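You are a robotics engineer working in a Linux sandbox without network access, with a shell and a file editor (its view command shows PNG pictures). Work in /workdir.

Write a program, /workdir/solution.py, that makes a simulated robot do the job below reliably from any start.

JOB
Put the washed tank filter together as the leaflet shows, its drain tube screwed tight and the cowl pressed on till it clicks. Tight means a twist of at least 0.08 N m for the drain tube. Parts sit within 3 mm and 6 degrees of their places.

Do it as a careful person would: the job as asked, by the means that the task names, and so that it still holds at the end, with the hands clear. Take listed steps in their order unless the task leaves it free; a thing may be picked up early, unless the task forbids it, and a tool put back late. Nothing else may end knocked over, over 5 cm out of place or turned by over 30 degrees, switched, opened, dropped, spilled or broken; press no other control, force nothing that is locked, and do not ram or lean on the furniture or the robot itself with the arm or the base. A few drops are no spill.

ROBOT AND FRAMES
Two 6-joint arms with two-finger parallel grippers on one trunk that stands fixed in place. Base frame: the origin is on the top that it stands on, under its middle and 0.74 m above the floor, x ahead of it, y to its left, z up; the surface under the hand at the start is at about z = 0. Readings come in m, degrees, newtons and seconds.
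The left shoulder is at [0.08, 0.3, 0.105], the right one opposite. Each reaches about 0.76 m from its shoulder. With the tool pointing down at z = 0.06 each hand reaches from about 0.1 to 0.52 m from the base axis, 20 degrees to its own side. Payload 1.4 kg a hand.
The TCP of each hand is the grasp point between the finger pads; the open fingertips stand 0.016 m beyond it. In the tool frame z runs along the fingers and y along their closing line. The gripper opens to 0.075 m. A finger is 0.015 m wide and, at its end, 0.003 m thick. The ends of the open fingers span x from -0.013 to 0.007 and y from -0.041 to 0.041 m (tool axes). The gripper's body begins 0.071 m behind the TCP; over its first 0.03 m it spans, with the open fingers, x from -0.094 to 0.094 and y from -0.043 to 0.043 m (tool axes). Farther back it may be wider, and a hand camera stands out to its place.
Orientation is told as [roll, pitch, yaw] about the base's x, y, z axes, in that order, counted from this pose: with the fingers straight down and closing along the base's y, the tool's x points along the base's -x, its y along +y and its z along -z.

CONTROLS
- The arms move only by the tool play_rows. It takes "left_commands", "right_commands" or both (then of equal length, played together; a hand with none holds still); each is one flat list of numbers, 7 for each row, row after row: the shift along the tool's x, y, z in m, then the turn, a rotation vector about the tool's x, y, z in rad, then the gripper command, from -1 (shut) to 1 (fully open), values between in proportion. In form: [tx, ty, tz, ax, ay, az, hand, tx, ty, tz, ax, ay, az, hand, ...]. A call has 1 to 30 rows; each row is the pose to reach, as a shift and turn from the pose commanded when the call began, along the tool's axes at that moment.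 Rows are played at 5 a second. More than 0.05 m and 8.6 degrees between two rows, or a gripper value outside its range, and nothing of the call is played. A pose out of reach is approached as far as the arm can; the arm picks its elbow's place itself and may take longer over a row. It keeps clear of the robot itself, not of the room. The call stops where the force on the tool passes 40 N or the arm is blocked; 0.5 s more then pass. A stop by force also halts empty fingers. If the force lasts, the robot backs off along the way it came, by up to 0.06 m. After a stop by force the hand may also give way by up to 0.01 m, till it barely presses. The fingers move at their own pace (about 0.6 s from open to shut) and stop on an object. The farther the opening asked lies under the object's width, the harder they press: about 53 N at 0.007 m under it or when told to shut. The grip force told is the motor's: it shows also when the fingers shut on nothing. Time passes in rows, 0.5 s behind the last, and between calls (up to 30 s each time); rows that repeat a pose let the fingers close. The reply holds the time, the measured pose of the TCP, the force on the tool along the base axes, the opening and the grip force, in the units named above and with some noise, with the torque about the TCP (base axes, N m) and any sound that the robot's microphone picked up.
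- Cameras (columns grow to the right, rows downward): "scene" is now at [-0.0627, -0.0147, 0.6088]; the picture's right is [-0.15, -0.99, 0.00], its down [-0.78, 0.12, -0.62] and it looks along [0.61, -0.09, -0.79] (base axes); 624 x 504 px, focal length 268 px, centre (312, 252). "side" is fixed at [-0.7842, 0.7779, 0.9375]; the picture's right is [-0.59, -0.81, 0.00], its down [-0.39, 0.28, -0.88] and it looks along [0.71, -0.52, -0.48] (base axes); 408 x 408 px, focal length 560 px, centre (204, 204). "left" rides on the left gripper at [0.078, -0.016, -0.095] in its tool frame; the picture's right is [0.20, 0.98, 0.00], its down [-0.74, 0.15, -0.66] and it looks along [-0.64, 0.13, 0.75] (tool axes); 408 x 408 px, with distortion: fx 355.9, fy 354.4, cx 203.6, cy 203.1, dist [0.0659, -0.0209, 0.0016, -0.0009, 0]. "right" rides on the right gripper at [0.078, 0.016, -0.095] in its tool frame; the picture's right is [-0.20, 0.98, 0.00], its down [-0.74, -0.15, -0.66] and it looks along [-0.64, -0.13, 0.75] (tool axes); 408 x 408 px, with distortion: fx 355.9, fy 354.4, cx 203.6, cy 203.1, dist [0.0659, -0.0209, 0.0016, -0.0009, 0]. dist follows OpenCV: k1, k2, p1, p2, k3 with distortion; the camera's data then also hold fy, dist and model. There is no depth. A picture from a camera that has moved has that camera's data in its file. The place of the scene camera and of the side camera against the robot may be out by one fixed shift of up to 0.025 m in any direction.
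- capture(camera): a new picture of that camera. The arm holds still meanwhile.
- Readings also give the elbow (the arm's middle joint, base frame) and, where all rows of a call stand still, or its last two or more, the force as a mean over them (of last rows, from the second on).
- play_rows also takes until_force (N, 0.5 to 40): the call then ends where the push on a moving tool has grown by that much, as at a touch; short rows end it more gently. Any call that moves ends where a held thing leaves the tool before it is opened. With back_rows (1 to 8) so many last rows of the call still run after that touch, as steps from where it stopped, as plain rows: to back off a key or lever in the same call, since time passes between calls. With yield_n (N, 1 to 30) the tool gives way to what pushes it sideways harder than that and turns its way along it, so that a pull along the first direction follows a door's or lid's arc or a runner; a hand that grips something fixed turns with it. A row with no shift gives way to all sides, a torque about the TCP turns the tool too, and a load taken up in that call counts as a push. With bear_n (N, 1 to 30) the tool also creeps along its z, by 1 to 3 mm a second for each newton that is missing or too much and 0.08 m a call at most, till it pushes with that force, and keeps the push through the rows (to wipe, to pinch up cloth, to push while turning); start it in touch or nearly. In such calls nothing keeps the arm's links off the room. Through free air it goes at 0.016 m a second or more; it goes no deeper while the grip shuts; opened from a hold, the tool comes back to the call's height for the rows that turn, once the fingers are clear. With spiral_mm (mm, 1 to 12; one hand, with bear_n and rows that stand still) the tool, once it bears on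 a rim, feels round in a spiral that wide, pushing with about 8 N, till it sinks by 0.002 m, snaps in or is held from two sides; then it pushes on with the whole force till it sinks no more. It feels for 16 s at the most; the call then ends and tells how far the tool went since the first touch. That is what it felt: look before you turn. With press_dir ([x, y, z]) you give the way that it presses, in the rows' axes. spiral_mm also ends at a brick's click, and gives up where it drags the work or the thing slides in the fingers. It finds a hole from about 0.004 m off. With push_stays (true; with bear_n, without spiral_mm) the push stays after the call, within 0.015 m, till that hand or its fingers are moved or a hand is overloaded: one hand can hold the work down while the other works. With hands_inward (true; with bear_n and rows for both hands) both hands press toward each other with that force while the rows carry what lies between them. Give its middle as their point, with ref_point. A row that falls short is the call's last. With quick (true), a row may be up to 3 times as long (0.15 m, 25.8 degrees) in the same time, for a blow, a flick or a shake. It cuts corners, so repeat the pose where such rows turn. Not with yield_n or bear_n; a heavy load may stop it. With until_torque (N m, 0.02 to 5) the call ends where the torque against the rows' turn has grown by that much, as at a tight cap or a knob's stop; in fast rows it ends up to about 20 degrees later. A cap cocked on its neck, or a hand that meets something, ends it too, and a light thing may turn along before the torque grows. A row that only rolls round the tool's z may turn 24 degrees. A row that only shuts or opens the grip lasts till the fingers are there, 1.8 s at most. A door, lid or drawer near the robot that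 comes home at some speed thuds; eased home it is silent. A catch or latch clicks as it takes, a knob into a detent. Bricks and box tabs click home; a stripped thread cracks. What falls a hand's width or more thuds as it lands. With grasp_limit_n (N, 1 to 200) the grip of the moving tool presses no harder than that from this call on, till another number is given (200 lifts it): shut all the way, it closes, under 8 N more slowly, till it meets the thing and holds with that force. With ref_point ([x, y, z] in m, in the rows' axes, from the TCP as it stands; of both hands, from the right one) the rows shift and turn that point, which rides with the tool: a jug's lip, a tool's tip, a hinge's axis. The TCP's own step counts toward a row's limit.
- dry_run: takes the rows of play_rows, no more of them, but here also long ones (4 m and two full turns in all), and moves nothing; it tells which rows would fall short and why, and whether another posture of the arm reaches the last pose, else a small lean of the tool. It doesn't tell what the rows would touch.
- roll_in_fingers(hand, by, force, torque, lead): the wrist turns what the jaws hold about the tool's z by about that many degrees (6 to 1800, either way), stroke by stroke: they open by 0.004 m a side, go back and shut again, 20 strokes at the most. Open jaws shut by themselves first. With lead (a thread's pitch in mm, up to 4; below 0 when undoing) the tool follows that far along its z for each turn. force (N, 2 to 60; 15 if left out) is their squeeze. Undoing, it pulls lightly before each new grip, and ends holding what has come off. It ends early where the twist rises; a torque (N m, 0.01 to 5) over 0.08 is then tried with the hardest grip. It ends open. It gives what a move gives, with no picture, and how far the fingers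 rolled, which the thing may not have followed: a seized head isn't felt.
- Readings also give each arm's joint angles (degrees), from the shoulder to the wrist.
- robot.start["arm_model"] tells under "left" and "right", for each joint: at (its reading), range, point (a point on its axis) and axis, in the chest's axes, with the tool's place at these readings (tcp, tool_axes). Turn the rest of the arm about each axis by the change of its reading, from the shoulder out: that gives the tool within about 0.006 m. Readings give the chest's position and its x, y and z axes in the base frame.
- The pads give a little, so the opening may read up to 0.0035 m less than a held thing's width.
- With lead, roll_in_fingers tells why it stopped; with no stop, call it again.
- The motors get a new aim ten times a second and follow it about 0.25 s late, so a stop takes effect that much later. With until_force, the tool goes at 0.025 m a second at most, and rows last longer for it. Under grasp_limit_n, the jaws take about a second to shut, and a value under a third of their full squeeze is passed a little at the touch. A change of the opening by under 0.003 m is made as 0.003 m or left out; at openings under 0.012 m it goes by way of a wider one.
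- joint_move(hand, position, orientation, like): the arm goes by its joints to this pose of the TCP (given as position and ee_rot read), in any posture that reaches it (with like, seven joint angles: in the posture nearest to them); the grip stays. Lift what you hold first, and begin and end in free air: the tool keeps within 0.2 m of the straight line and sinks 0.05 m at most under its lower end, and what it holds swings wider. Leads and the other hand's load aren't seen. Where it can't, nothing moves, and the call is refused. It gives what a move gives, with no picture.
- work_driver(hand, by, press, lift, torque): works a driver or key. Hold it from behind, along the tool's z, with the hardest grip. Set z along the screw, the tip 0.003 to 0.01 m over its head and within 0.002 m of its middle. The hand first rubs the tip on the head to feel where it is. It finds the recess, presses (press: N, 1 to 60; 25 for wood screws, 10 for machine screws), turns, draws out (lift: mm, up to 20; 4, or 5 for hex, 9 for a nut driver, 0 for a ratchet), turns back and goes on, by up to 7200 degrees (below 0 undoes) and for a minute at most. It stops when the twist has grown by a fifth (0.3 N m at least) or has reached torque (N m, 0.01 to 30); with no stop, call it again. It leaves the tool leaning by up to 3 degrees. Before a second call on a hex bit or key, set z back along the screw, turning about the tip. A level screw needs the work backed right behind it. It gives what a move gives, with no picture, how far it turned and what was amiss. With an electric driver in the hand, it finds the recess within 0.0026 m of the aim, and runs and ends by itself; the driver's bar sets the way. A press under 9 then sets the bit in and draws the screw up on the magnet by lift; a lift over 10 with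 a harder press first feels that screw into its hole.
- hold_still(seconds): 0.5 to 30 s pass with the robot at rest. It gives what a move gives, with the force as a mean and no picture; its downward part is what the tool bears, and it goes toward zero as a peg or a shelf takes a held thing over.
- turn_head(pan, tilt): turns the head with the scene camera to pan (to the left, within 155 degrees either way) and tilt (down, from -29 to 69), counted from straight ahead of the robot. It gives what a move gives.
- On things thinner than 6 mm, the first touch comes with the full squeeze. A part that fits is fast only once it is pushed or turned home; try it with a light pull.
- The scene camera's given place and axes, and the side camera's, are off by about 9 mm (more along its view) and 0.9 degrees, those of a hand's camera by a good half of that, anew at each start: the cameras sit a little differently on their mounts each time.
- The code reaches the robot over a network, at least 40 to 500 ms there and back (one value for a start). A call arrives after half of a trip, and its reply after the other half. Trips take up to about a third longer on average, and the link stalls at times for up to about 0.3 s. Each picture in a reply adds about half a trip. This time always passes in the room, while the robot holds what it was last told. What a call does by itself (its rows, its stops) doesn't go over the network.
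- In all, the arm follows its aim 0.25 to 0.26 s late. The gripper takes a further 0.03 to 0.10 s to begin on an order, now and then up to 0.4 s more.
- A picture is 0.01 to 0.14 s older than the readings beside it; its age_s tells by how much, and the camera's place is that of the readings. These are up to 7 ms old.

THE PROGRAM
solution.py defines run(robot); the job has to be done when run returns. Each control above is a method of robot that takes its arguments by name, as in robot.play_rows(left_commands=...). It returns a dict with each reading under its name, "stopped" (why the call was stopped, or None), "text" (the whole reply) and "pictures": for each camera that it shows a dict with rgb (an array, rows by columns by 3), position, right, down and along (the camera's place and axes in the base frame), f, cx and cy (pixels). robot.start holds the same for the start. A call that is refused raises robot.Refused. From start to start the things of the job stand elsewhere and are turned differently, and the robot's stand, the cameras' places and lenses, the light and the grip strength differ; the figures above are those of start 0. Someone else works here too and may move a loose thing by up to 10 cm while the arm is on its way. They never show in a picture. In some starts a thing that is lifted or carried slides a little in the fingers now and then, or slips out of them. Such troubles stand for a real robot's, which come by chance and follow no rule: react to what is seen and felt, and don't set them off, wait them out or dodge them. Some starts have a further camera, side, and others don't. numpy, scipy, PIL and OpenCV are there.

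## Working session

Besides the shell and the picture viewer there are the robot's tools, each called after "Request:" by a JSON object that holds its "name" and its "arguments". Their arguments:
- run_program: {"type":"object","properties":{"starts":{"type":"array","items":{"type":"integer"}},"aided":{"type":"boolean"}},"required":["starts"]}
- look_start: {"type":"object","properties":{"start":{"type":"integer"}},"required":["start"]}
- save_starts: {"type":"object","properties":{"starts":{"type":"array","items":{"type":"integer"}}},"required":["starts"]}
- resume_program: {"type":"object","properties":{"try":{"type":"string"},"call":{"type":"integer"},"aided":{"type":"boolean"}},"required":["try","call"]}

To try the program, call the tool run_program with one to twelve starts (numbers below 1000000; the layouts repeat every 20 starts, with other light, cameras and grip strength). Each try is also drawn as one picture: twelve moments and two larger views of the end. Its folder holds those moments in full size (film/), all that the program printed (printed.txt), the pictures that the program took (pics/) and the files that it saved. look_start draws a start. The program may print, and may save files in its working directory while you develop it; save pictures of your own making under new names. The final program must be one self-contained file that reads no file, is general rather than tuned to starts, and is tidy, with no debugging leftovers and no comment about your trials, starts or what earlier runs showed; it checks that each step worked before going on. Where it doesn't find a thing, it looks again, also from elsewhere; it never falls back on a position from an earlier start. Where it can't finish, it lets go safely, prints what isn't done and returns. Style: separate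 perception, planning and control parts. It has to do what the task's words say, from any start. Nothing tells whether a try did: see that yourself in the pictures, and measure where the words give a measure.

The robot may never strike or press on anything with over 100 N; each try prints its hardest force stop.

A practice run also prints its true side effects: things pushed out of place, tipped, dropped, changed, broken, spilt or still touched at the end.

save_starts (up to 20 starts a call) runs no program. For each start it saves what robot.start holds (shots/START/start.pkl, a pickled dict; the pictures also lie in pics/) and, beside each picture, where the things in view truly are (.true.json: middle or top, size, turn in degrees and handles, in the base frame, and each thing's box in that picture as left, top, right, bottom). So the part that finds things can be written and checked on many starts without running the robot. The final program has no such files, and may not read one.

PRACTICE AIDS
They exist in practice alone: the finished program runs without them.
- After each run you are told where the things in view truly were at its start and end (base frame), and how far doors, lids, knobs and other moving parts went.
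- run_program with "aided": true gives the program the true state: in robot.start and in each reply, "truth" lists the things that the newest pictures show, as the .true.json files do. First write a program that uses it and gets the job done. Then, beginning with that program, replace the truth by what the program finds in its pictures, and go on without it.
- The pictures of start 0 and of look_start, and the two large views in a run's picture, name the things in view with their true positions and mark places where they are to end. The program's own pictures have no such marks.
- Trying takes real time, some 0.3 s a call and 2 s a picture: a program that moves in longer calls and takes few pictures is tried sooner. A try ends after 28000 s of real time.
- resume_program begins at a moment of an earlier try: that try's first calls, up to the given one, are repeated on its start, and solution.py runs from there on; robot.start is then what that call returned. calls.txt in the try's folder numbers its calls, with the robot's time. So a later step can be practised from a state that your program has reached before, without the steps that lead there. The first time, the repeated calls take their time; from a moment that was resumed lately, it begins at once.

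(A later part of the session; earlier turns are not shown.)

```bash
cd /workdir; ls -la . src dev tools runs; cat src/1_geometry.py
```

```text
.:
total 48
drwxr-xr-x  9 agent agent 4096 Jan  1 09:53 .
drwxr-xr-x 22 root  root  4096 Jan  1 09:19 ..
drwxr-xr-x  2 agent agent 4096 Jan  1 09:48 dev
drwxr-xr-x  2 agent agent 4096 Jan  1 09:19 pics
drwxr-xr-x  7 agent agent 4096 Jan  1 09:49 runs
drwxr-xr-x 42 agent agent 4096 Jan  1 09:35 shots
-rw-r--r--  1 agent agent 5675 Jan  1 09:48 solution.py
drwxr-xr-x  2 agent agent 4096 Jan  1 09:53 src
drwxr-xr-x  3 agent agent 4096 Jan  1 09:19 start0
drwxr-xr-x  2 agent agent 4096 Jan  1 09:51 tools

dev:
total 44220
drwxr-xr-x 2 agent agent     4096 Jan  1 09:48 .
drwxr-xr-x 9 agent agent     4096 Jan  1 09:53 ..
-rw-r--r-- 1 agent agent 45235637 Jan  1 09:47 cal5.pkl
-rw-r--r-- 1 agent agent     1189 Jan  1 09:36 e1.py
-rw-r--r-- 1 agent agent     1196 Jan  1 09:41 e2.py
-rw-r--r-- 1 agent agent     1368 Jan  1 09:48 e3.py
-rw-r--r-- 1 agent agent     4307 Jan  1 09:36 lib0.py
-rw-r--r-- 1 agent agent     1531 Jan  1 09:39 vis0.py
-rw-r--r-- 1 agent agent    11078 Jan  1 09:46 vis1.py

runs:
total 28
drwxr-xr-x 7 agent agent 4096 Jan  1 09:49 .
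drwxr-xr-x 9 agent agent 4096 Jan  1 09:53 ..
drwxr-xr-x 3 agent agent 4096 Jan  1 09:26 001_start0
drwxr-xr-x 4 agent agent 4096 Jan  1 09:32 003_start0
drwxr-xr-x 4 agent agent 4096 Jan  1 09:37 005_start5
drwxr-xr-x 4 agent agent 4096 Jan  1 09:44 006_start5
drwxr-xr-x 4 agent agent 4096 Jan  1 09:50 007_start5

src:
total 16
drwxr-xr-x 2 agent agent 4096 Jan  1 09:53 .
drwxr-xr-x 9 agent agent 4096 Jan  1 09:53 ..
-rw-r--r-- 1 agent agent 6926 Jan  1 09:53 1_geometry.py

tools:
total 36
drwxr-xr-x 2 agent agent 4096 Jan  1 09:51 .
drwxr-xr-x 9 agent agent 4096 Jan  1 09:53 ..
-rw-r--r-- 1 agent agent 2694 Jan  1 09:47 armfit.py
-rw-r--r-- 1 agent agent 3246 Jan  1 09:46 ba.py
-rw-r--r-- 1 agent agent  963 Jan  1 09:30 crop.py
-rw-r--r-- 1 agent agent 3301 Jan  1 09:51 fingerfit.py
-rw-r--r-- 1 agent agent 1140 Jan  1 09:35 lay.py
-rw-r--r-- 1 agent agent 2485 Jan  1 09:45 rz.py
-rw-r--r-- 1 agent agent  761 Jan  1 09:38 sheet.py
"""Puts the tank filter together: seal, mesh filter, crumb basket, drain tube, cowl.

Perception fits edge models of the parts to the pictures and keeps one joint estimate of
where the parts, the cameras and the hands truly are. Planning picks a hand, a grasp and a
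clear path. Control moves the soft arms by that estimate. The job strings the steps together
and checks each of them.
"""
import re
from collections import namedtuple

import cv2
import numpy as np
from scipy.spatial import ConvexHull
from scipy.spatial.transform import Rotation

MM = 1e-3
DEG = np.pi / 180
HANDS = ("left", "right")
UP = np.array([0.0, 0.0, 1.0])
FINGERS_DOWN = np.diag([-1.0, 1.0, -1.0])


class StepFailed(Exception):
    """A step could not be done; the text says why."""


# ======================================================================================
# Geometry
# ======================================================================================

def turn(rotvec):
    return Rotation.from_rotvec(rotvec).as_matrix()


def turn_of(matrix):
    return Rotation.from_matrix(matrix).as_rotvec()


def about(axis, angle):
    """Rotations about one coordinate axis, for one angle or an array of them."""
    angle = np.asarray(angle, float)
    i, j = (axis + 1) % 3, (axis + 2) % 3
    out = np.zeros(angle.shape + (3, 3))
    out[..., axis, axis] = 1
    out[..., i, i] = out[..., j, j] = np.cos(angle)
    out[..., j, i] = np.sin(angle)
    out[..., i, j] = -np.sin(angle)
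    return out


def pose(position=(0, 0, 0), rotation=np.eye(3)):
    position, rotation = np.asarray(position, float), np.asarray(rotation, float)
    out = np.zeros(np.broadcast_shapes(position.shape[:-1], rotation.shape[:-2]) + (4, 4))
    out[..., :3, :3], out[..., :3, 3], out[..., 3, 3] = rotation, position, 1
    return out


def inverse(frame):
    return np.linalg.inv(frame)


def apply(frame, points):
    points = np.asarray(points, float)
    moved = points @ np.swapaxes(frame[..., :3, :3], -1, -2)
    return moved + (frame[..., None, :3, 3] if points.ndim > 1 else frame[..., :3, 3])


def from_twist(twist):
    return pose(twist[:3], turn(twist[3:]))


def to_twist(frame):
    return np.r_[frame[:3, 3], turn_of(frame[:3, :3])]


def shifted(frame, shift):
    return pose(frame[..., :3, 3] + shift, frame[..., :3, :3])


def raised(frame, height):
    return shifted(frame, UP * height)


def between(start, end, share):
    swing = turn_of(end[:3, :3] @ start[:3, :3].T)
    return pose(start[:3, 3] + share * (end[:3, 3] - start[:3, 3]), turn(share * swing) @ start[:3, :3])


def unit(vectors):
    return vectors / (np.linalg.norm(vectors, axis=-1, keepdims=True) + 1e-12)


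def swing_onto(source, target):
    """The smallest rotation that takes one direction onto another."""
    normal = np.cross(source, target)
    return turn(unit(normal) * np.arctan2(np.linalg.norm(normal), source @ target))


def lean_of(frame):
    return np.arccos(np.clip(frame[2, 2], -1, 1))


def spread(*sigmas):
    """A diagonal covariance."""
    return np.diag(np.square(np.hstack(sigmas)))


class Kinematics:
    """Closed-form kinematics of one arm; both arms use the right arm's signs for their joints."""

    def __init__(self, start, hand):
        model, used = start["arm_model"][hand], [0, 1, 3, 4, 5, 6]
        points = np.array(model["point"])[used] + start["chest position"]
        axes = unit(np.array(model["axis"])[used])
        at = np.radians(model["at"])[used]
        frame, rest = np.eye(4), []
        for point, axis, angle in zip(points, axes, np.radians([0, 0, 90, 90, 90, 0]) - at):
            rest.append(apply(frame, point))
            rotation = turn(axis * angle)
            frame = frame @ pose(point - rotation @ point, rotation)
        tcp = apply(frame, np.add(model["tcp"], start["chest position"]))
        wrist = np.array([rest[5][0], rest[5][1], rest[4][2]])
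        forearm = rest[3] - rest[2]
        self.base = np.array([rest[0][0], rest[0][1], rest[1][2]])
        self.offset = rest[1][0] - rest[0][0]
        self.upper = rest[2][2] - rest[1][2]
        self.fore = np.hypot(forearm[0], forearm[2])
        self.crook = np.arctan2(forearm[2], forearm[0])
        self.link = rest[3][2] - wrist[2]
        self.tool = FINGERS_DOWN @ (tcp - wrist)
        self.limits = np.radians(model["range"])[used]
        self.limits[0] = np.sort(self.limits[0] * np.sign(axes[0, 2]))
        self.limits[4] -= np.pi / 2

    def skeleton(self, joints):
        """Shoulder, elbow, forearm end and wrist."""
        joints = np.asarray(joints)
        pitch = np.cumsum(joints[..., 1:4], -1) - [0, self.crook, 0]
        lengths = [self.upper, self.fore, self.link]
        lead = np.zeros(joints.shape[:-1] + (1,))
        out = self.offset + np.concatenate([lead, np.cumsum(np.sin(pitch) * lengths, -1)], -1)
        high = np.concatenate([lead, np.cumsum(np.cos(pitch) * lengths, -1)], -1)
        return self.base + np.stack([out * np.cos(joints[..., :1]), out * np.sin(joints[..., :1]), high], -1)

    def forward(self, joints):
        joints = np.asarray(joints)
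        rotation = (about(2, joints[..., 0]) @ about(1, joints[..., 1:4].sum(-1) - np.pi) @ FINGERS_DOWN
                    @ about(0, joints[..., 4]) @ about(2, joints[..., 5]))
        return pose(self.skeleton(joints)[..., 3, :] + rotation @ self.tool, rotation)

    def solve(self, frames):
        """Joint angles for tool poses, and how far (rad) they stay from the arm's limits."""
        rotation = frames[..., :3, :3]
        wrist = frames[..., :3, 3] - rotation @ self.tool - self.base
        yaw = np.arctan2(wrist[..., 1], wrist[..., 0])
        behind = np.abs(yaw) > 125 * DEG
        yaw = np.where(behind, yaw - np.pi * np.sign(yaw), yaw)
        local = about(2, -yaw) @ rotation
        pitch = np.arctan2(local[..., 0, 2], local[..., 2, 2])
        pitch = np.where(pitch < -np.pi / 6, pitch + 2 * np.pi, pitch)
        side = -np.arcsin(np.clip(local[..., 1, 2], -1, 1))
        roll = np.arctan2(local[..., 1, 0], local[..., 1, 1])
        out = np.hypot(wrist[..., 0], wrist[..., 1]) * np.where(behind, -1, 1)
        out = out - self.offset - self.link * np.sin(pitch)
        high = wrist[..., 2] - self.link * np.cos(pitch)
        cosine = (out ** 2 + high ** 2 - self.upper ** 2 - self.fore ** 2) / (2 * self.upper * self.fore)
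        bend = np.arccos(np.clip(cosine, -1, 1))
        shoulder = np.arctan2(out, high) - np.arctan2(self.fore * np.sin(bend), self.upper + self.fore * np.cos(bend))
        elbow = bend + self.crook
        joints = np.stack([yaw, shoulder, elbow, pitch - shoulder - elbow, side, roll], -1)
        return joints, np.where(np.abs(cosine) < 1, self.margin(joints), -1.0)

    def margin(self, joints):
        free = np.minimum(joints - self.limits[:, 0], self.limits[:, 1] - joints).min(-1)
        return np.minimum(free, joints[..., 2] - self.crook - 10 * DEG)
```

```bash
cd /workdir; cat dev/lib0.py dev/vis0.py dev/vis1.py
```

```text
import numpy as np, pickle, json, time, math
from scipy.spatial.transform import Rotation as Rot
DOWN = np.diag([-1., 1., -1.])
def rpy2R(rpy): return Rot.from_euler('xyz', rpy, degrees=True).as_matrix() @ DOWN
def R2rpy(R): return Rot.from_matrix(R @ DOWN).as_euler('xyz', degrees=True)
def T_(R, p):
    T = np.eye(4); T[:3, :3] = R; T[:3, 3] = p; return T
def rv(v): return Rot.from_rotvec(v).as_matrix()
def logR(R): return Rot.from_matrix(R).as_rotvec()
IDX = [0, 1, 3, 4, 5, 6]
class Kin:
    def __init__(s, start, hand):
        m = start['arm_model'][hand]
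        c = np.array(start['chest position'])
        s.at = np.radians(m['at'])[IDX]; s.rng = np.radians(m['range'])[IDX]
        s.pt = np.array(m['point'])[IDX] + c; s.ax = np.array(m['axis'])[IDX]
        s.ax /= np.linalg.norm(s.ax, axis=1)[:, None]
        R = np.array(m['tool_axes']).T; u, _, vt = np.linalg.svd(R)
        s.T0 = T_(u @ vt, np.array(m['tcp']) + c)
    def chain(s, q):
        T = np.eye(4); pts = []; axs = []
        for i in range(6):
            pts.append(T[:3, :3] @ s.pt[i] + T[:3, 3]); axs.append(T[:3, :3] @ s.ax[i])
            R = rv(s.ax[i] * (q[i] - s.at[i]))
            T = T @ T_(R, s.pt[i] - R @ s.pt[i])
        return T @ s.T0, np.array(pts), np.array(axs)
    def fk(s, q): return s.chain(q)[0]
    def jac(s, q):
        T, p, a = s.chain(q)
        return T, np.vstack([np.cross(a, T[:3, 3] - p).T, a.T])
    def ik(s, G, q=None):
        q = s.at.copy() if q is None else q.copy()
        for _ in range(60):
            T, J = s.jac(q)
            e = np.r_[G[:3, 3] - T[:3, 3], logR(G[:3, :3] @ T[:3, :3].T)]
            if np.abs(e).max() < 1e-6: break
            d = J.T @ np.linalg.solve(J @ J.T + 1e-5 * np.eye(6), e)
            q += d * min(1, 0.3 / np.abs(d).max())
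        ok = np.abs(e).max() < 1e-4
        return q, (np.degrees(min((q - s.rng[:, 0]).min(), (s.rng[:, 1] - q).min())) if ok else -99)
def Rtool(az, tilt, roll=0):
    """fingers lean by tilt toward azimuth az; roll about tool z"""
    return rv([0, 0, np.radians(az)]) @ rv([0, -np.radians(tilt), 0]) @ DOWN @ rv([0, 0, np.radians(roll)])
class Dev:
    def __init__(s, robot):
        s.r = robot; s.last = robot.start; s.log = []; s.grip = {'left': 1, 'right': 1}
        s.cmd = {h: s.pose(h) for h in ('left', 'right')}
    def pose(s, h, r=None):
        r = r or s.last
        return T_(rpy2R(r[h + '_ee_rot']), r[h + '_position'])
    def note(s, r):
        s.last = r
        if r.get('stopped'): print('STOPPED', r['stopped'])
        return r
    def jmove(s, h, R, p):
        r = s.r.joint_move(hand=h, position=[float(x) for x in p], orientation=[float(x) for x in R2rpy(R)])
        s.cmd[h] = T_(R, p); return s.note(r)
    def rows(s, h, poses, grips=None, **kw):
        C = np.linalg.inv(s.cmd[h]); out = []
        for i, P in enumerate(poses):
            D = C @ P
            out += list(D[:3, 3]) + list(logR(D[:3, :3])) + [s.grip[h] if grips is None else grips[i]]
        r = s.r.play_rows(**{h + '_commands': [float(x) for x in out]}, **kw)
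        s.cmd[h] = poses[-1]
        if grips is not None: s.grip[h] = grips[-1]
        return s.note(r)
    def line(s, h, R, p, step=0.025, ang=6, hold=1, **kw):
        A = s.cmd[h]; w = logR(R @ A[:3, :3].T); d = np.array(p) - A[:3, 3]
        n = max(1, int(np.ceil(max(np.linalg.norm(d) / step, np.degrees(np.linalg.norm(w)) / ang))))
        P = [T_(rv(w * k / n) @ A[:3, :3], A[:3, 3] + d * k / n) for k in range(1, n + 1)]
        P += [P[-1]] * hold
        for i in range(0, len(P), 30): r = s.rows(h, P[i:i + 30], **kw)
        return r
    def setgrip(s, h, g, n=4, **kw): return s.rows(h, [s.cmd[h]] * n, [g] * n, **kw)
    def shot(s, cam, tag=''):
        p = s.r.capture(camera=cam)['pictures'][cam]
        s.log.append(dict(cam=cam, tag=tag, pic=p, read={k: v for k, v in s.last.items() if k not in ('pictures', 'arm_model')}, cmd=dict(s.cmd)))
        return p
    def show(s, h):
        r = s.last; P = s.pose(h)
        print(h, 'err mm', np.round((P[:3, 3] - s.cmd[h][:3, 3]) * 1000, 1), 'deg', np.round(np.degrees(logR(P[:3, :3] @ s.cmd[h][:3, :3].T)), 1), 'q', r[h + '_joint angles'], 'F', r[h + '_ft_force'], 'gap', r[h + '_finger_gap'], r[h+'_grip_force'])
    def save(s): pickle.dump(s.log, open('log.pkl', 'wb'))
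import numpy as np, cv2, pickle
from scipy.spatial.transform import Rotation as Rot
from lib0 import *
class Cam:
    def __init__(s, pic):
        s.rgb = pic['rgb']; R = np.array([pic['right'], pic['down'], pic['along']]).T
        u, _, vt = np.linalg.svd(R); s.T = T_(u @ vt, pic['position'])
        s.f = np.array([pic['f'], pic.get('fy', pic['f'])]); s.c = np.array([pic['cx'], pic['cy']])
        s.k = np.array(pic.get('dist', [0] * 5), float)
    def pix(s, Pc):
        z = np.maximum(Pc[..., 2], 1e-3); x = Pc[..., 0] / z; y = Pc[..., 1] / z
        r2 = np.minimum(x * x + y * y, 1.5); k1, k2, p1, p2, k3 = s.k
        g = 1 + r2 * (k1 + r2 * (k2 + r2 * k3))
        return np.stack([x * g + 2 * p1 * x * y + p2 * (r2 + 2 * x * x), y * g + p1 * (r2 + 2 * y * y) + 2 * p2 * x * y], -1) * s.f + s.c
    def proj(s, P, T=None):
        T = s.T if T is None else T
        return s.pix((np.asarray(P) - T[:3, 3]) @ T[:3, :3])
    def rays(s, uv):
        K = np.array([[s.f[0], 0, s.c[0]], [0, s.f[1], s.c[1]], [0, 0, 1]])
        n = cv2.undistortPoints(np.asarray(uv, float).reshape(-1, 1, 2), K, s.k).reshape(-1, 2)
        return np.c_[n, np.ones(len(n))]
def circ(c, r, z, n=72):
    a = np.linspace(0, 2 * np.pi, n, endpoint=False)
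    return np.c_[c[0] + r * np.cos(a), c[1] + r * np.sin(a), np.full(n, z)]
def sq(c, h, z, n=30):
    t = np.linspace(-h, h, n, endpoint=False); o = np.full(n, h)
    P = np.vstack([np.c_[t, -o], np.c_[o, t], np.c_[-t, o], np.c_[-o, -t]]) + c
    return np.c_[P, np.full(len(P), z)]
from vis0 import *
from scipy.ndimage import map_coordinates
def inv(T): return T_(T[:3, :3].T, -T[:3, :3].T @ T[:3, 3])
def app(T, P): return P @ T[:3, :3].T + T[:3, 3]
class Turned:
    def __init__(s, prof, hue=None, skip=(), noflank=()):
        s.p = np.array(prof, float) * 1e-3; s.hue = hue; s.skip = skip; s.noflank = noflank
    def hit(s, C, D):
        """smallest t>0 with C+tD on the surface"""
        best = np.full(len(D), np.inf); a2 = D[:, 0] ** 2 + D[:, 1] ** 2; b2 = D[:, :2] @ C[:2]; c2 = C[:2] @ C[:2]
        for (r1, z1), (r2, z2) in zip(s.p, np.roll(s.p, -1, 0)):
            if r1 == r2 == 0: continue
            if abs(z2 - z1) < 1e-6:
                t = (z1 - C[2]) / D[:, 2]; rr = a2 * t * t + 2 * b2 * t + c2
                best = np.where((t > 0) & (t < best) & (rr >= min(r1, r2) ** 2) & (rr <= max(r1, r2) ** 2), t, best); continue
            k = (r2 - r1) / (z2 - z1); m = r1 + k * (C[2] - z1)
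            A = a2 - (k * D[:, 2]) ** 2; B = b2 - m * k * D[:, 2]; disc = B * B - A * (c2 - m * m)
            sq_ = np.sqrt(np.maximum(disc, 0))
            for t in ((-B - sq_) / A, (-B + sq_) / A):
                z = C[2] + t * D[:, 2]
                best = np.where((disc > 0) & (t > 0) & (t < best) & (z >= min(z1, z2)) & (z <= max(z1, z2)), t, best)
        return best
    def edges(s, C, step):
        """points, tangents, outward normals, silhouette flag, id"""
        out = []; p = s.p; d = np.roll(p, -1, 0) - p; ln = np.linalg.norm(d, axis=1); n = np.c_[d[:, 1], -d[:, 0]] / ln[:, None]
        rho = np.hypot(*C[:2]); phi = np.arctan2(C[1], C[0])
        for i, (r, z) in enumerate(p):
            if r > 0 and i not in s.skip:
                a = np.linspace(0, 2 * np.pi, max(12, int(2 * np.pi * r / step)), endpoint=False); e = np.c_[np.cos(a), np.sin(a), 0 * a]
                P = e * r + [0, 0, z]; n1 = e * n[i - 1, 0] + [0, 0, n[i - 1, 1]]; n2 = e * n[i, 0] + [0, 0, n[i, 1]]
                f1 = ((C - P) * n1).sum(1) > 0; f2 = ((C - P) * n2).sum(1) > 0
                convex = d[i - 1, 0] * d[i, 1] - d[i - 1, 1] * d[i, 0] > 0
                keep = (f1 | f2) if convex else (f1 & f2)
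                N = n1 + n2; N /= np.linalg.norm(N, axis=1)[:, None]
                out.append(np.c_[P, -e[:, 1], e[:, 0], 0 * a, N, f1 != f2, np.full(len(a), i)][keep])
            if abs(n[i, 0]) > 0.3 and n[i, 0] > 0 and r > 0 and i not in s.noflank:
                c = (n[i, 0] * r - n[i, 1] * (C[2] - z)) / (n[i, 0] * rho + 1e-9); m = int(ln[i] / step)
                if abs(c) < 1 and m:
                    for a in (phi + np.arccos(c), phi - np.arccos(c)):
                        e = np.array([np.cos(a), np.sin(a), 0]); q = p[i] + d[i] * ((np.arange(m) + .5) / m)[:, None]
                        out.append(np.c_[q[:, :1] * e + q[:, 1:] * [0, 0, 1], np.tile(np.r_[(d[i, 0] * e + [0, 0, d[i, 1]]) / ln[i], e * n[i, 0] + [0, 0, n[i, 1]], 1, 100 + i], (m, 1))])
        return np.vstack(out)
class Slab:
    def __init__(s, half, top, hue=None): s.h = half * 1e-3; s.t = top * 1e-3; s.hue = hue
    def hit(s, C, D):
        a = (np.array([-s.h, -s.h, 0]) - C) / D; b = (np.array([s.h, s.h, s.t]) - C) / D
        t0 = np.minimum(a, b).max(1); t1 = np.maximum(a, b).min(1)
        return np.where((t0 < t1) & (t0 > 0), t0, np.inf)
    def edges(s, C, step):
        out = []; u = np.arange(-s.h + .004, s.h - .004, step * 1.5)[:, None]
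        for n in np.array([[1, 0, 0], [0, 1, 0], [-1, 0, 0], [0, -1, 0.]]):
            t = np.cross([0, 0, 1], n); front = C @ n > s.h
            for z, up, i in ((s.t, 1, 0), (0, -1, 1)):
                if up < 0 and not front: continue
                out.append(np.c_[n * s.h + u * t + [0, 0, z], np.tile(np.r_[t, (n + [0, 0, up]) * .707, (up < 0) or not front, i], (len(u), 1))])
        return np.vstack(out)
SH = dict(
    seal=Turned([(17, 0), (29, 0), (29, 10), (17, 10)], 'red'),
    basket=Turned([(11, 0), (22, 0), (23, 43), (29, 43), (29, 51), (22, 51), (20, 49), (20, 4), (11, 4)], 'yellow', skip=(0, 2, 7, 8)),
    mesh=Turned([(17, 0), (29, 0), (29, 70), (25.5, 70), (25.5, 3), (17, 3)], None, skip=(0, 4, 5)),
    tube=Turned([(0, 0), (10, 0), (10, 96), (15, 101), (15, 128), (10, 128), (10, 138), (0, 138)], 'grey', skip=(2, 5)),
    cowl=Turned([(0, 0), (17, 0), (17, 21), (12, 26), (0, 26)], 'dark'),
    boss=Turned([(10, 8), (16, 8), (16, 28), (11.5, 28), (10, 26.5)], 'yellow'),
    wall=Turned([(30.5, 8), (35, 8), (35, 26), (32, 26), (30.5, 24.5)], None),
    holder=Turned([(11, 8), (15, 8), (15, 28), (11, 28)], None, skip=(0, 1)),
    plate=Slab(65, 8), board=Slab(100, 8, 'blue'))
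HUE = dict(red=[1, -.6, -.4], yellow=[.5, .5, -1], blue=[-1, 0, 1], dark=[-.3, -.3, -.4])
def finger_mask(cam):
    g = cv2.GaussianBlur(cam.rgb, (0, 0), 1.5).astype(int)
    m = ((g.max(2) < 62) & (g.max(2) - g.min(2) < 22)).astype(np.uint8)
    m = cv2.morphologyEx(m, cv2.MORPH_OPEN, np.ones((5, 5)))
    n, lab = cv2.connectedComponents(m); ids = set(lab[-3]) - {0}
    return cv2.dilate(np.isin(lab, list(ids)).astype(np.uint8), np.ones((7, 7)))
def samples(cam, T, bodies, mask=None, px=4):
    out = []
    for name, (sh, B) in bodies.items():
        C = app(inv(B), T[:3, 3]); E = sh.edges(C, px * np.linalg.norm(C) / cam.f[0])
        P = app(B, E[:, :3]); Pc = app(inv(T), P); uv = cam.pix(Pc); h, w = cam.rgb.shape[:2]
        ok = (Pc[:, 2] > .03) & (uv > 4).all(1) & (uv < [w - 5, h - 5]).all(1)
        E, P, uv = E[ok], P[ok], uv[ok]
        if mask is not None:
            ok = mask[uv[:, 1].astype(int), uv[:, 0].astype(int)] == 0; E, P, uv = E[ok], P[ok], uv[ok]
        if not len(E): continue
        Q = app(B, E[:, :3] + E[:, 6:9] * 1e-4); ok = np.ones(len(E), bool)
        for n2, (s2, B2) in bodies.items():
            I = inv(B2); c = app(I, T[:3, 3]); ok &= s2.hit(c, app(I, Q) - c) > 0.995
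        E, P, uv = E[ok], P[ok], uv[ok]
        if not len(E): continue
        t = cam.proj(app(B, E[:, :3] + E[:, 3:6] * 1e-4), T) - uv; t /= np.linalg.norm(t, axis=1)[:, None]
        n = np.c_[t[:, 1], -t[:, 0]]; n *= np.sign(((cam.proj(app(B, E[:, :3] + E[:, 6:9] * 1e-4), T) - uv) * n).sum(1) + 1e-12)[:, None]
        out.append(dict(name=name, sh=sh, E=E, P=P, uv=uv, n=n))
    return out
def profile(cam, uv, n, w):
    if not hasattr(cam, 'img'): cam.img = cv2.GaussianBlur(cam.rgb.astype(np.float32), (0, 0), 0.6)
    d = np.arange(-w - .5, w + .6, .5); t = np.c_[-n[:, 1], n[:, 0]]; acc = 0
    for k in (-1.5, 0, 1.5):
        X = (uv[:, None] + n[:, None] * d[None, :, None] + t[:, None] * k).astype(np.float32)
        acc = acc + cv2.remap(cam.img, X[..., 0], X[..., 1], cv2.INTER_CUBIC, borderMode=cv2.BORDER_REPLICATE) / 3
    return d[1:-1], acc[:, 2:] - acc[:, :-2]
def measure(cam, S, w, hue_only=False):
    d, G = profile(cam, S['uv'], S['n'], w); sc = np.linalg.norm(G, axis=2)
    hue = S['sh'].hue
    if hue_only:
        if hue not in ('red', 'yellow', 'blue'): return np.zeros(len(sc)), np.zeros(len(sc))
        sc = np.maximum(-G @ np.array(HUE[hue]), 0) * (S['E'][:, 9:10] > 0); lo = 10
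    else: lo = 4
    pk = np.zeros_like(sc, bool); pk[:, 1:-1] = (sc[:, 1:-1] >= sc[:, :-2]) & (sc[:, 1:-1] > sc[:, 2:]) & (sc[:, 1:-1] > lo)
    val = np.where(pk, np.sqrt(sc) * np.exp(-.5 * (d / (0.6 * w)) ** 2), 0); i = np.clip(val.argmax(1), 1, len(d) - 2); k = np.arange(len(i))
    a, b, c = sc[k, i - 1], sc[k, i], sc[k, i + 1]
    return d[i] + .25 * (a - c) / np.minimum(a - 2 * b + c, -1e-6), (val.max(1) > 0) * np.minimum(b / 15, 1)
def expT(x): return T_(rv(x[3:]), x[:3])
def fit_cam(cam, T, bodies, mask, sched=((30, 1), (20, 1), (12, 1), (8, 1), (5, 1), (4, 0), (3, 0), (2.5, 0), (2, 0), (2, 0)), prior=(0.02, 0.06)):
    T0 = T.copy()
    for w, ho in sched:
        SS = samples(cam, T, bodies, mask); M = [measure(cam, S, w, ho) for S in SS]
        P = np.vstack([S['P'] for S in SS]); n = np.vstack([S['n'] for S in SS]); wt = np.concatenate([m[1] for m in M])
        tg = (np.vstack([S['uv'] for S in SS]) * n).sum(1) + np.concatenate([m[0] for m in M])
        for it in range(4):
            f = lambda T: (cam.proj(P, T) * n).sum(1) - tg
            r = f(T); J = np.array([(f(T @ expT(e * 1e-6)) - r) / 1e-6 for e in np.eye(6)]).T
            sg = w / 4; W = wt / (1 + (r / sg) ** 2) / (sg * 3) ** 2
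            D = inv(T0) @ T; x = np.r_[D[:3, 3], logR(D[:3, :3])]; L = np.diag(np.repeat(prior, 3) ** -2.)
            T = T @ expT(-np.linalg.solve(J.T @ (J * W[:, None]) + L, J.T @ (W * r) + L @ x))
    return T, SS, M
def draw(cam, SS, M=None, k=2):
    im = cv2.resize(cam.rgb[:, :, ::-1], None, fx=k, fy=k, interpolation=cv2.INTER_CUBIC)
    for j, S in enumerate(SS):
        for i, (u, v) in enumerate(S['uv']):
            col = (0, 255, 0) if M is None or (M[j][1][i] > 0 and abs(M[j][0][i]) < 1) else (255, 0, 255)
            cv2.circle(im, (int(((u + .5) * k - .5) * 16), int(((v + .5) * k - .5) * 16)), 14, col, -1, cv2.LINE_AA, 4)
    return im
def at(x, y, z=0): return T_(np.eye(3), [x, y, z])
def world5():
    w = dict(seal=at(.273, -.03, .008), mesh=at(.375, -.132, .008), basket=at(.273, -.132, .008), tube=at(.383, -.018, .008), cowl=at(.325, -.075, .008),
             boss=at(.325, .13), wall=at(.325, .13), plate=at(.325, .13), board=at(.325, -.08), holder=at(.383, -.018))
    return {k: (SH[k], v) for k, v in w.items()}
class Slab:
    def __init__(s, prof, hue=None): s.p = np.array(prof, float) * 1e-3; s.hue = hue; s.skip=()
    def hit(s, C, D):
        h = s.p[:, 0].min(); a = (np.array([-h, -h, 0]) - C) / D; b = (np.array([h, h, s.p[:, 1].max() - 3e-4]) - C) / D
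        t0 = np.minimum(a, b).max(1); t1 = np.maximum(a, b).min(1)
        return np.where((t0 < t1) & (t0 > 0), t0, np.inf)
    def edges(s, C, step):
        out = []; h0 = s.p[:, 0].min(); u = np.arange(-h0 + .004, h0 - .004, step * 1.5)[:, None]
        for n in np.array([[1, 0, 0], [0, 1, 0], [-1, 0, 0], [0, -1, 0.]]):
            t = np.cross([0, 0, 1], n); el = np.arctan2(C[2] - s.p[:, 1], C @ n - s.p[:, 0]); k = el.argmax()
            i = k; h, z = s.p[i]
            out.append(np.c_[n * h + u * t + [0, 0, z], np.tile(np.r_[t, np.sin(el[k]) * n - np.cos(el[k]) * np.array([0, 0, 1]), 1, i], (len(u), 1))])
        return np.vstack(out)
SH = dict(
    seal=Turned([(17, 0), (29, 0), (29, 10), (17, 10)], 'red'),
    basket=Turned([(12, 0), (24, 0), (24.5, 41), (29, 41), (29, 51), (22.5, 51), (20.75, 49), (20.75, 4), (12, 4)], 'yellow', skip=(0, 2, 7)),
    mesh=Turned([(17, 0), (29, 0), (29, 70), (25.5, 70), (25.5, 3), (17, 3)], None, skip=(0, 4, 5)),
    tube=Turned([(0, 0), (10, 0), (10, 96), (15, 101), (15, 128), (10, 128), (10, 138), (0, 138)], 'grey', skip=(2, 5)),
    cowl=Turned([(0, 0), (17, 0), (17, 20.5), (11, 26), (0, 26)], 'dark'),
    boss=Turned([(10.5, 8), (15.7, 8), (15.7, 28), (12, 28), (10.5, 26.3)], 'yellow'),
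    wall=Turned([(30.7, 8), (36, 8), (36, 28), (32.25, 28), (30.7, 25.5)], None),
    holder=Turned([(11, 8), (15, 8), (15, 28), (11, 28)], None, skip=(0, 1)),
    plate=Slab([(64.5, 0), (65,7), (64, 8)]), board=Slab([(99.5, 0), (100,7), (99, 8)], 'blue'))
```

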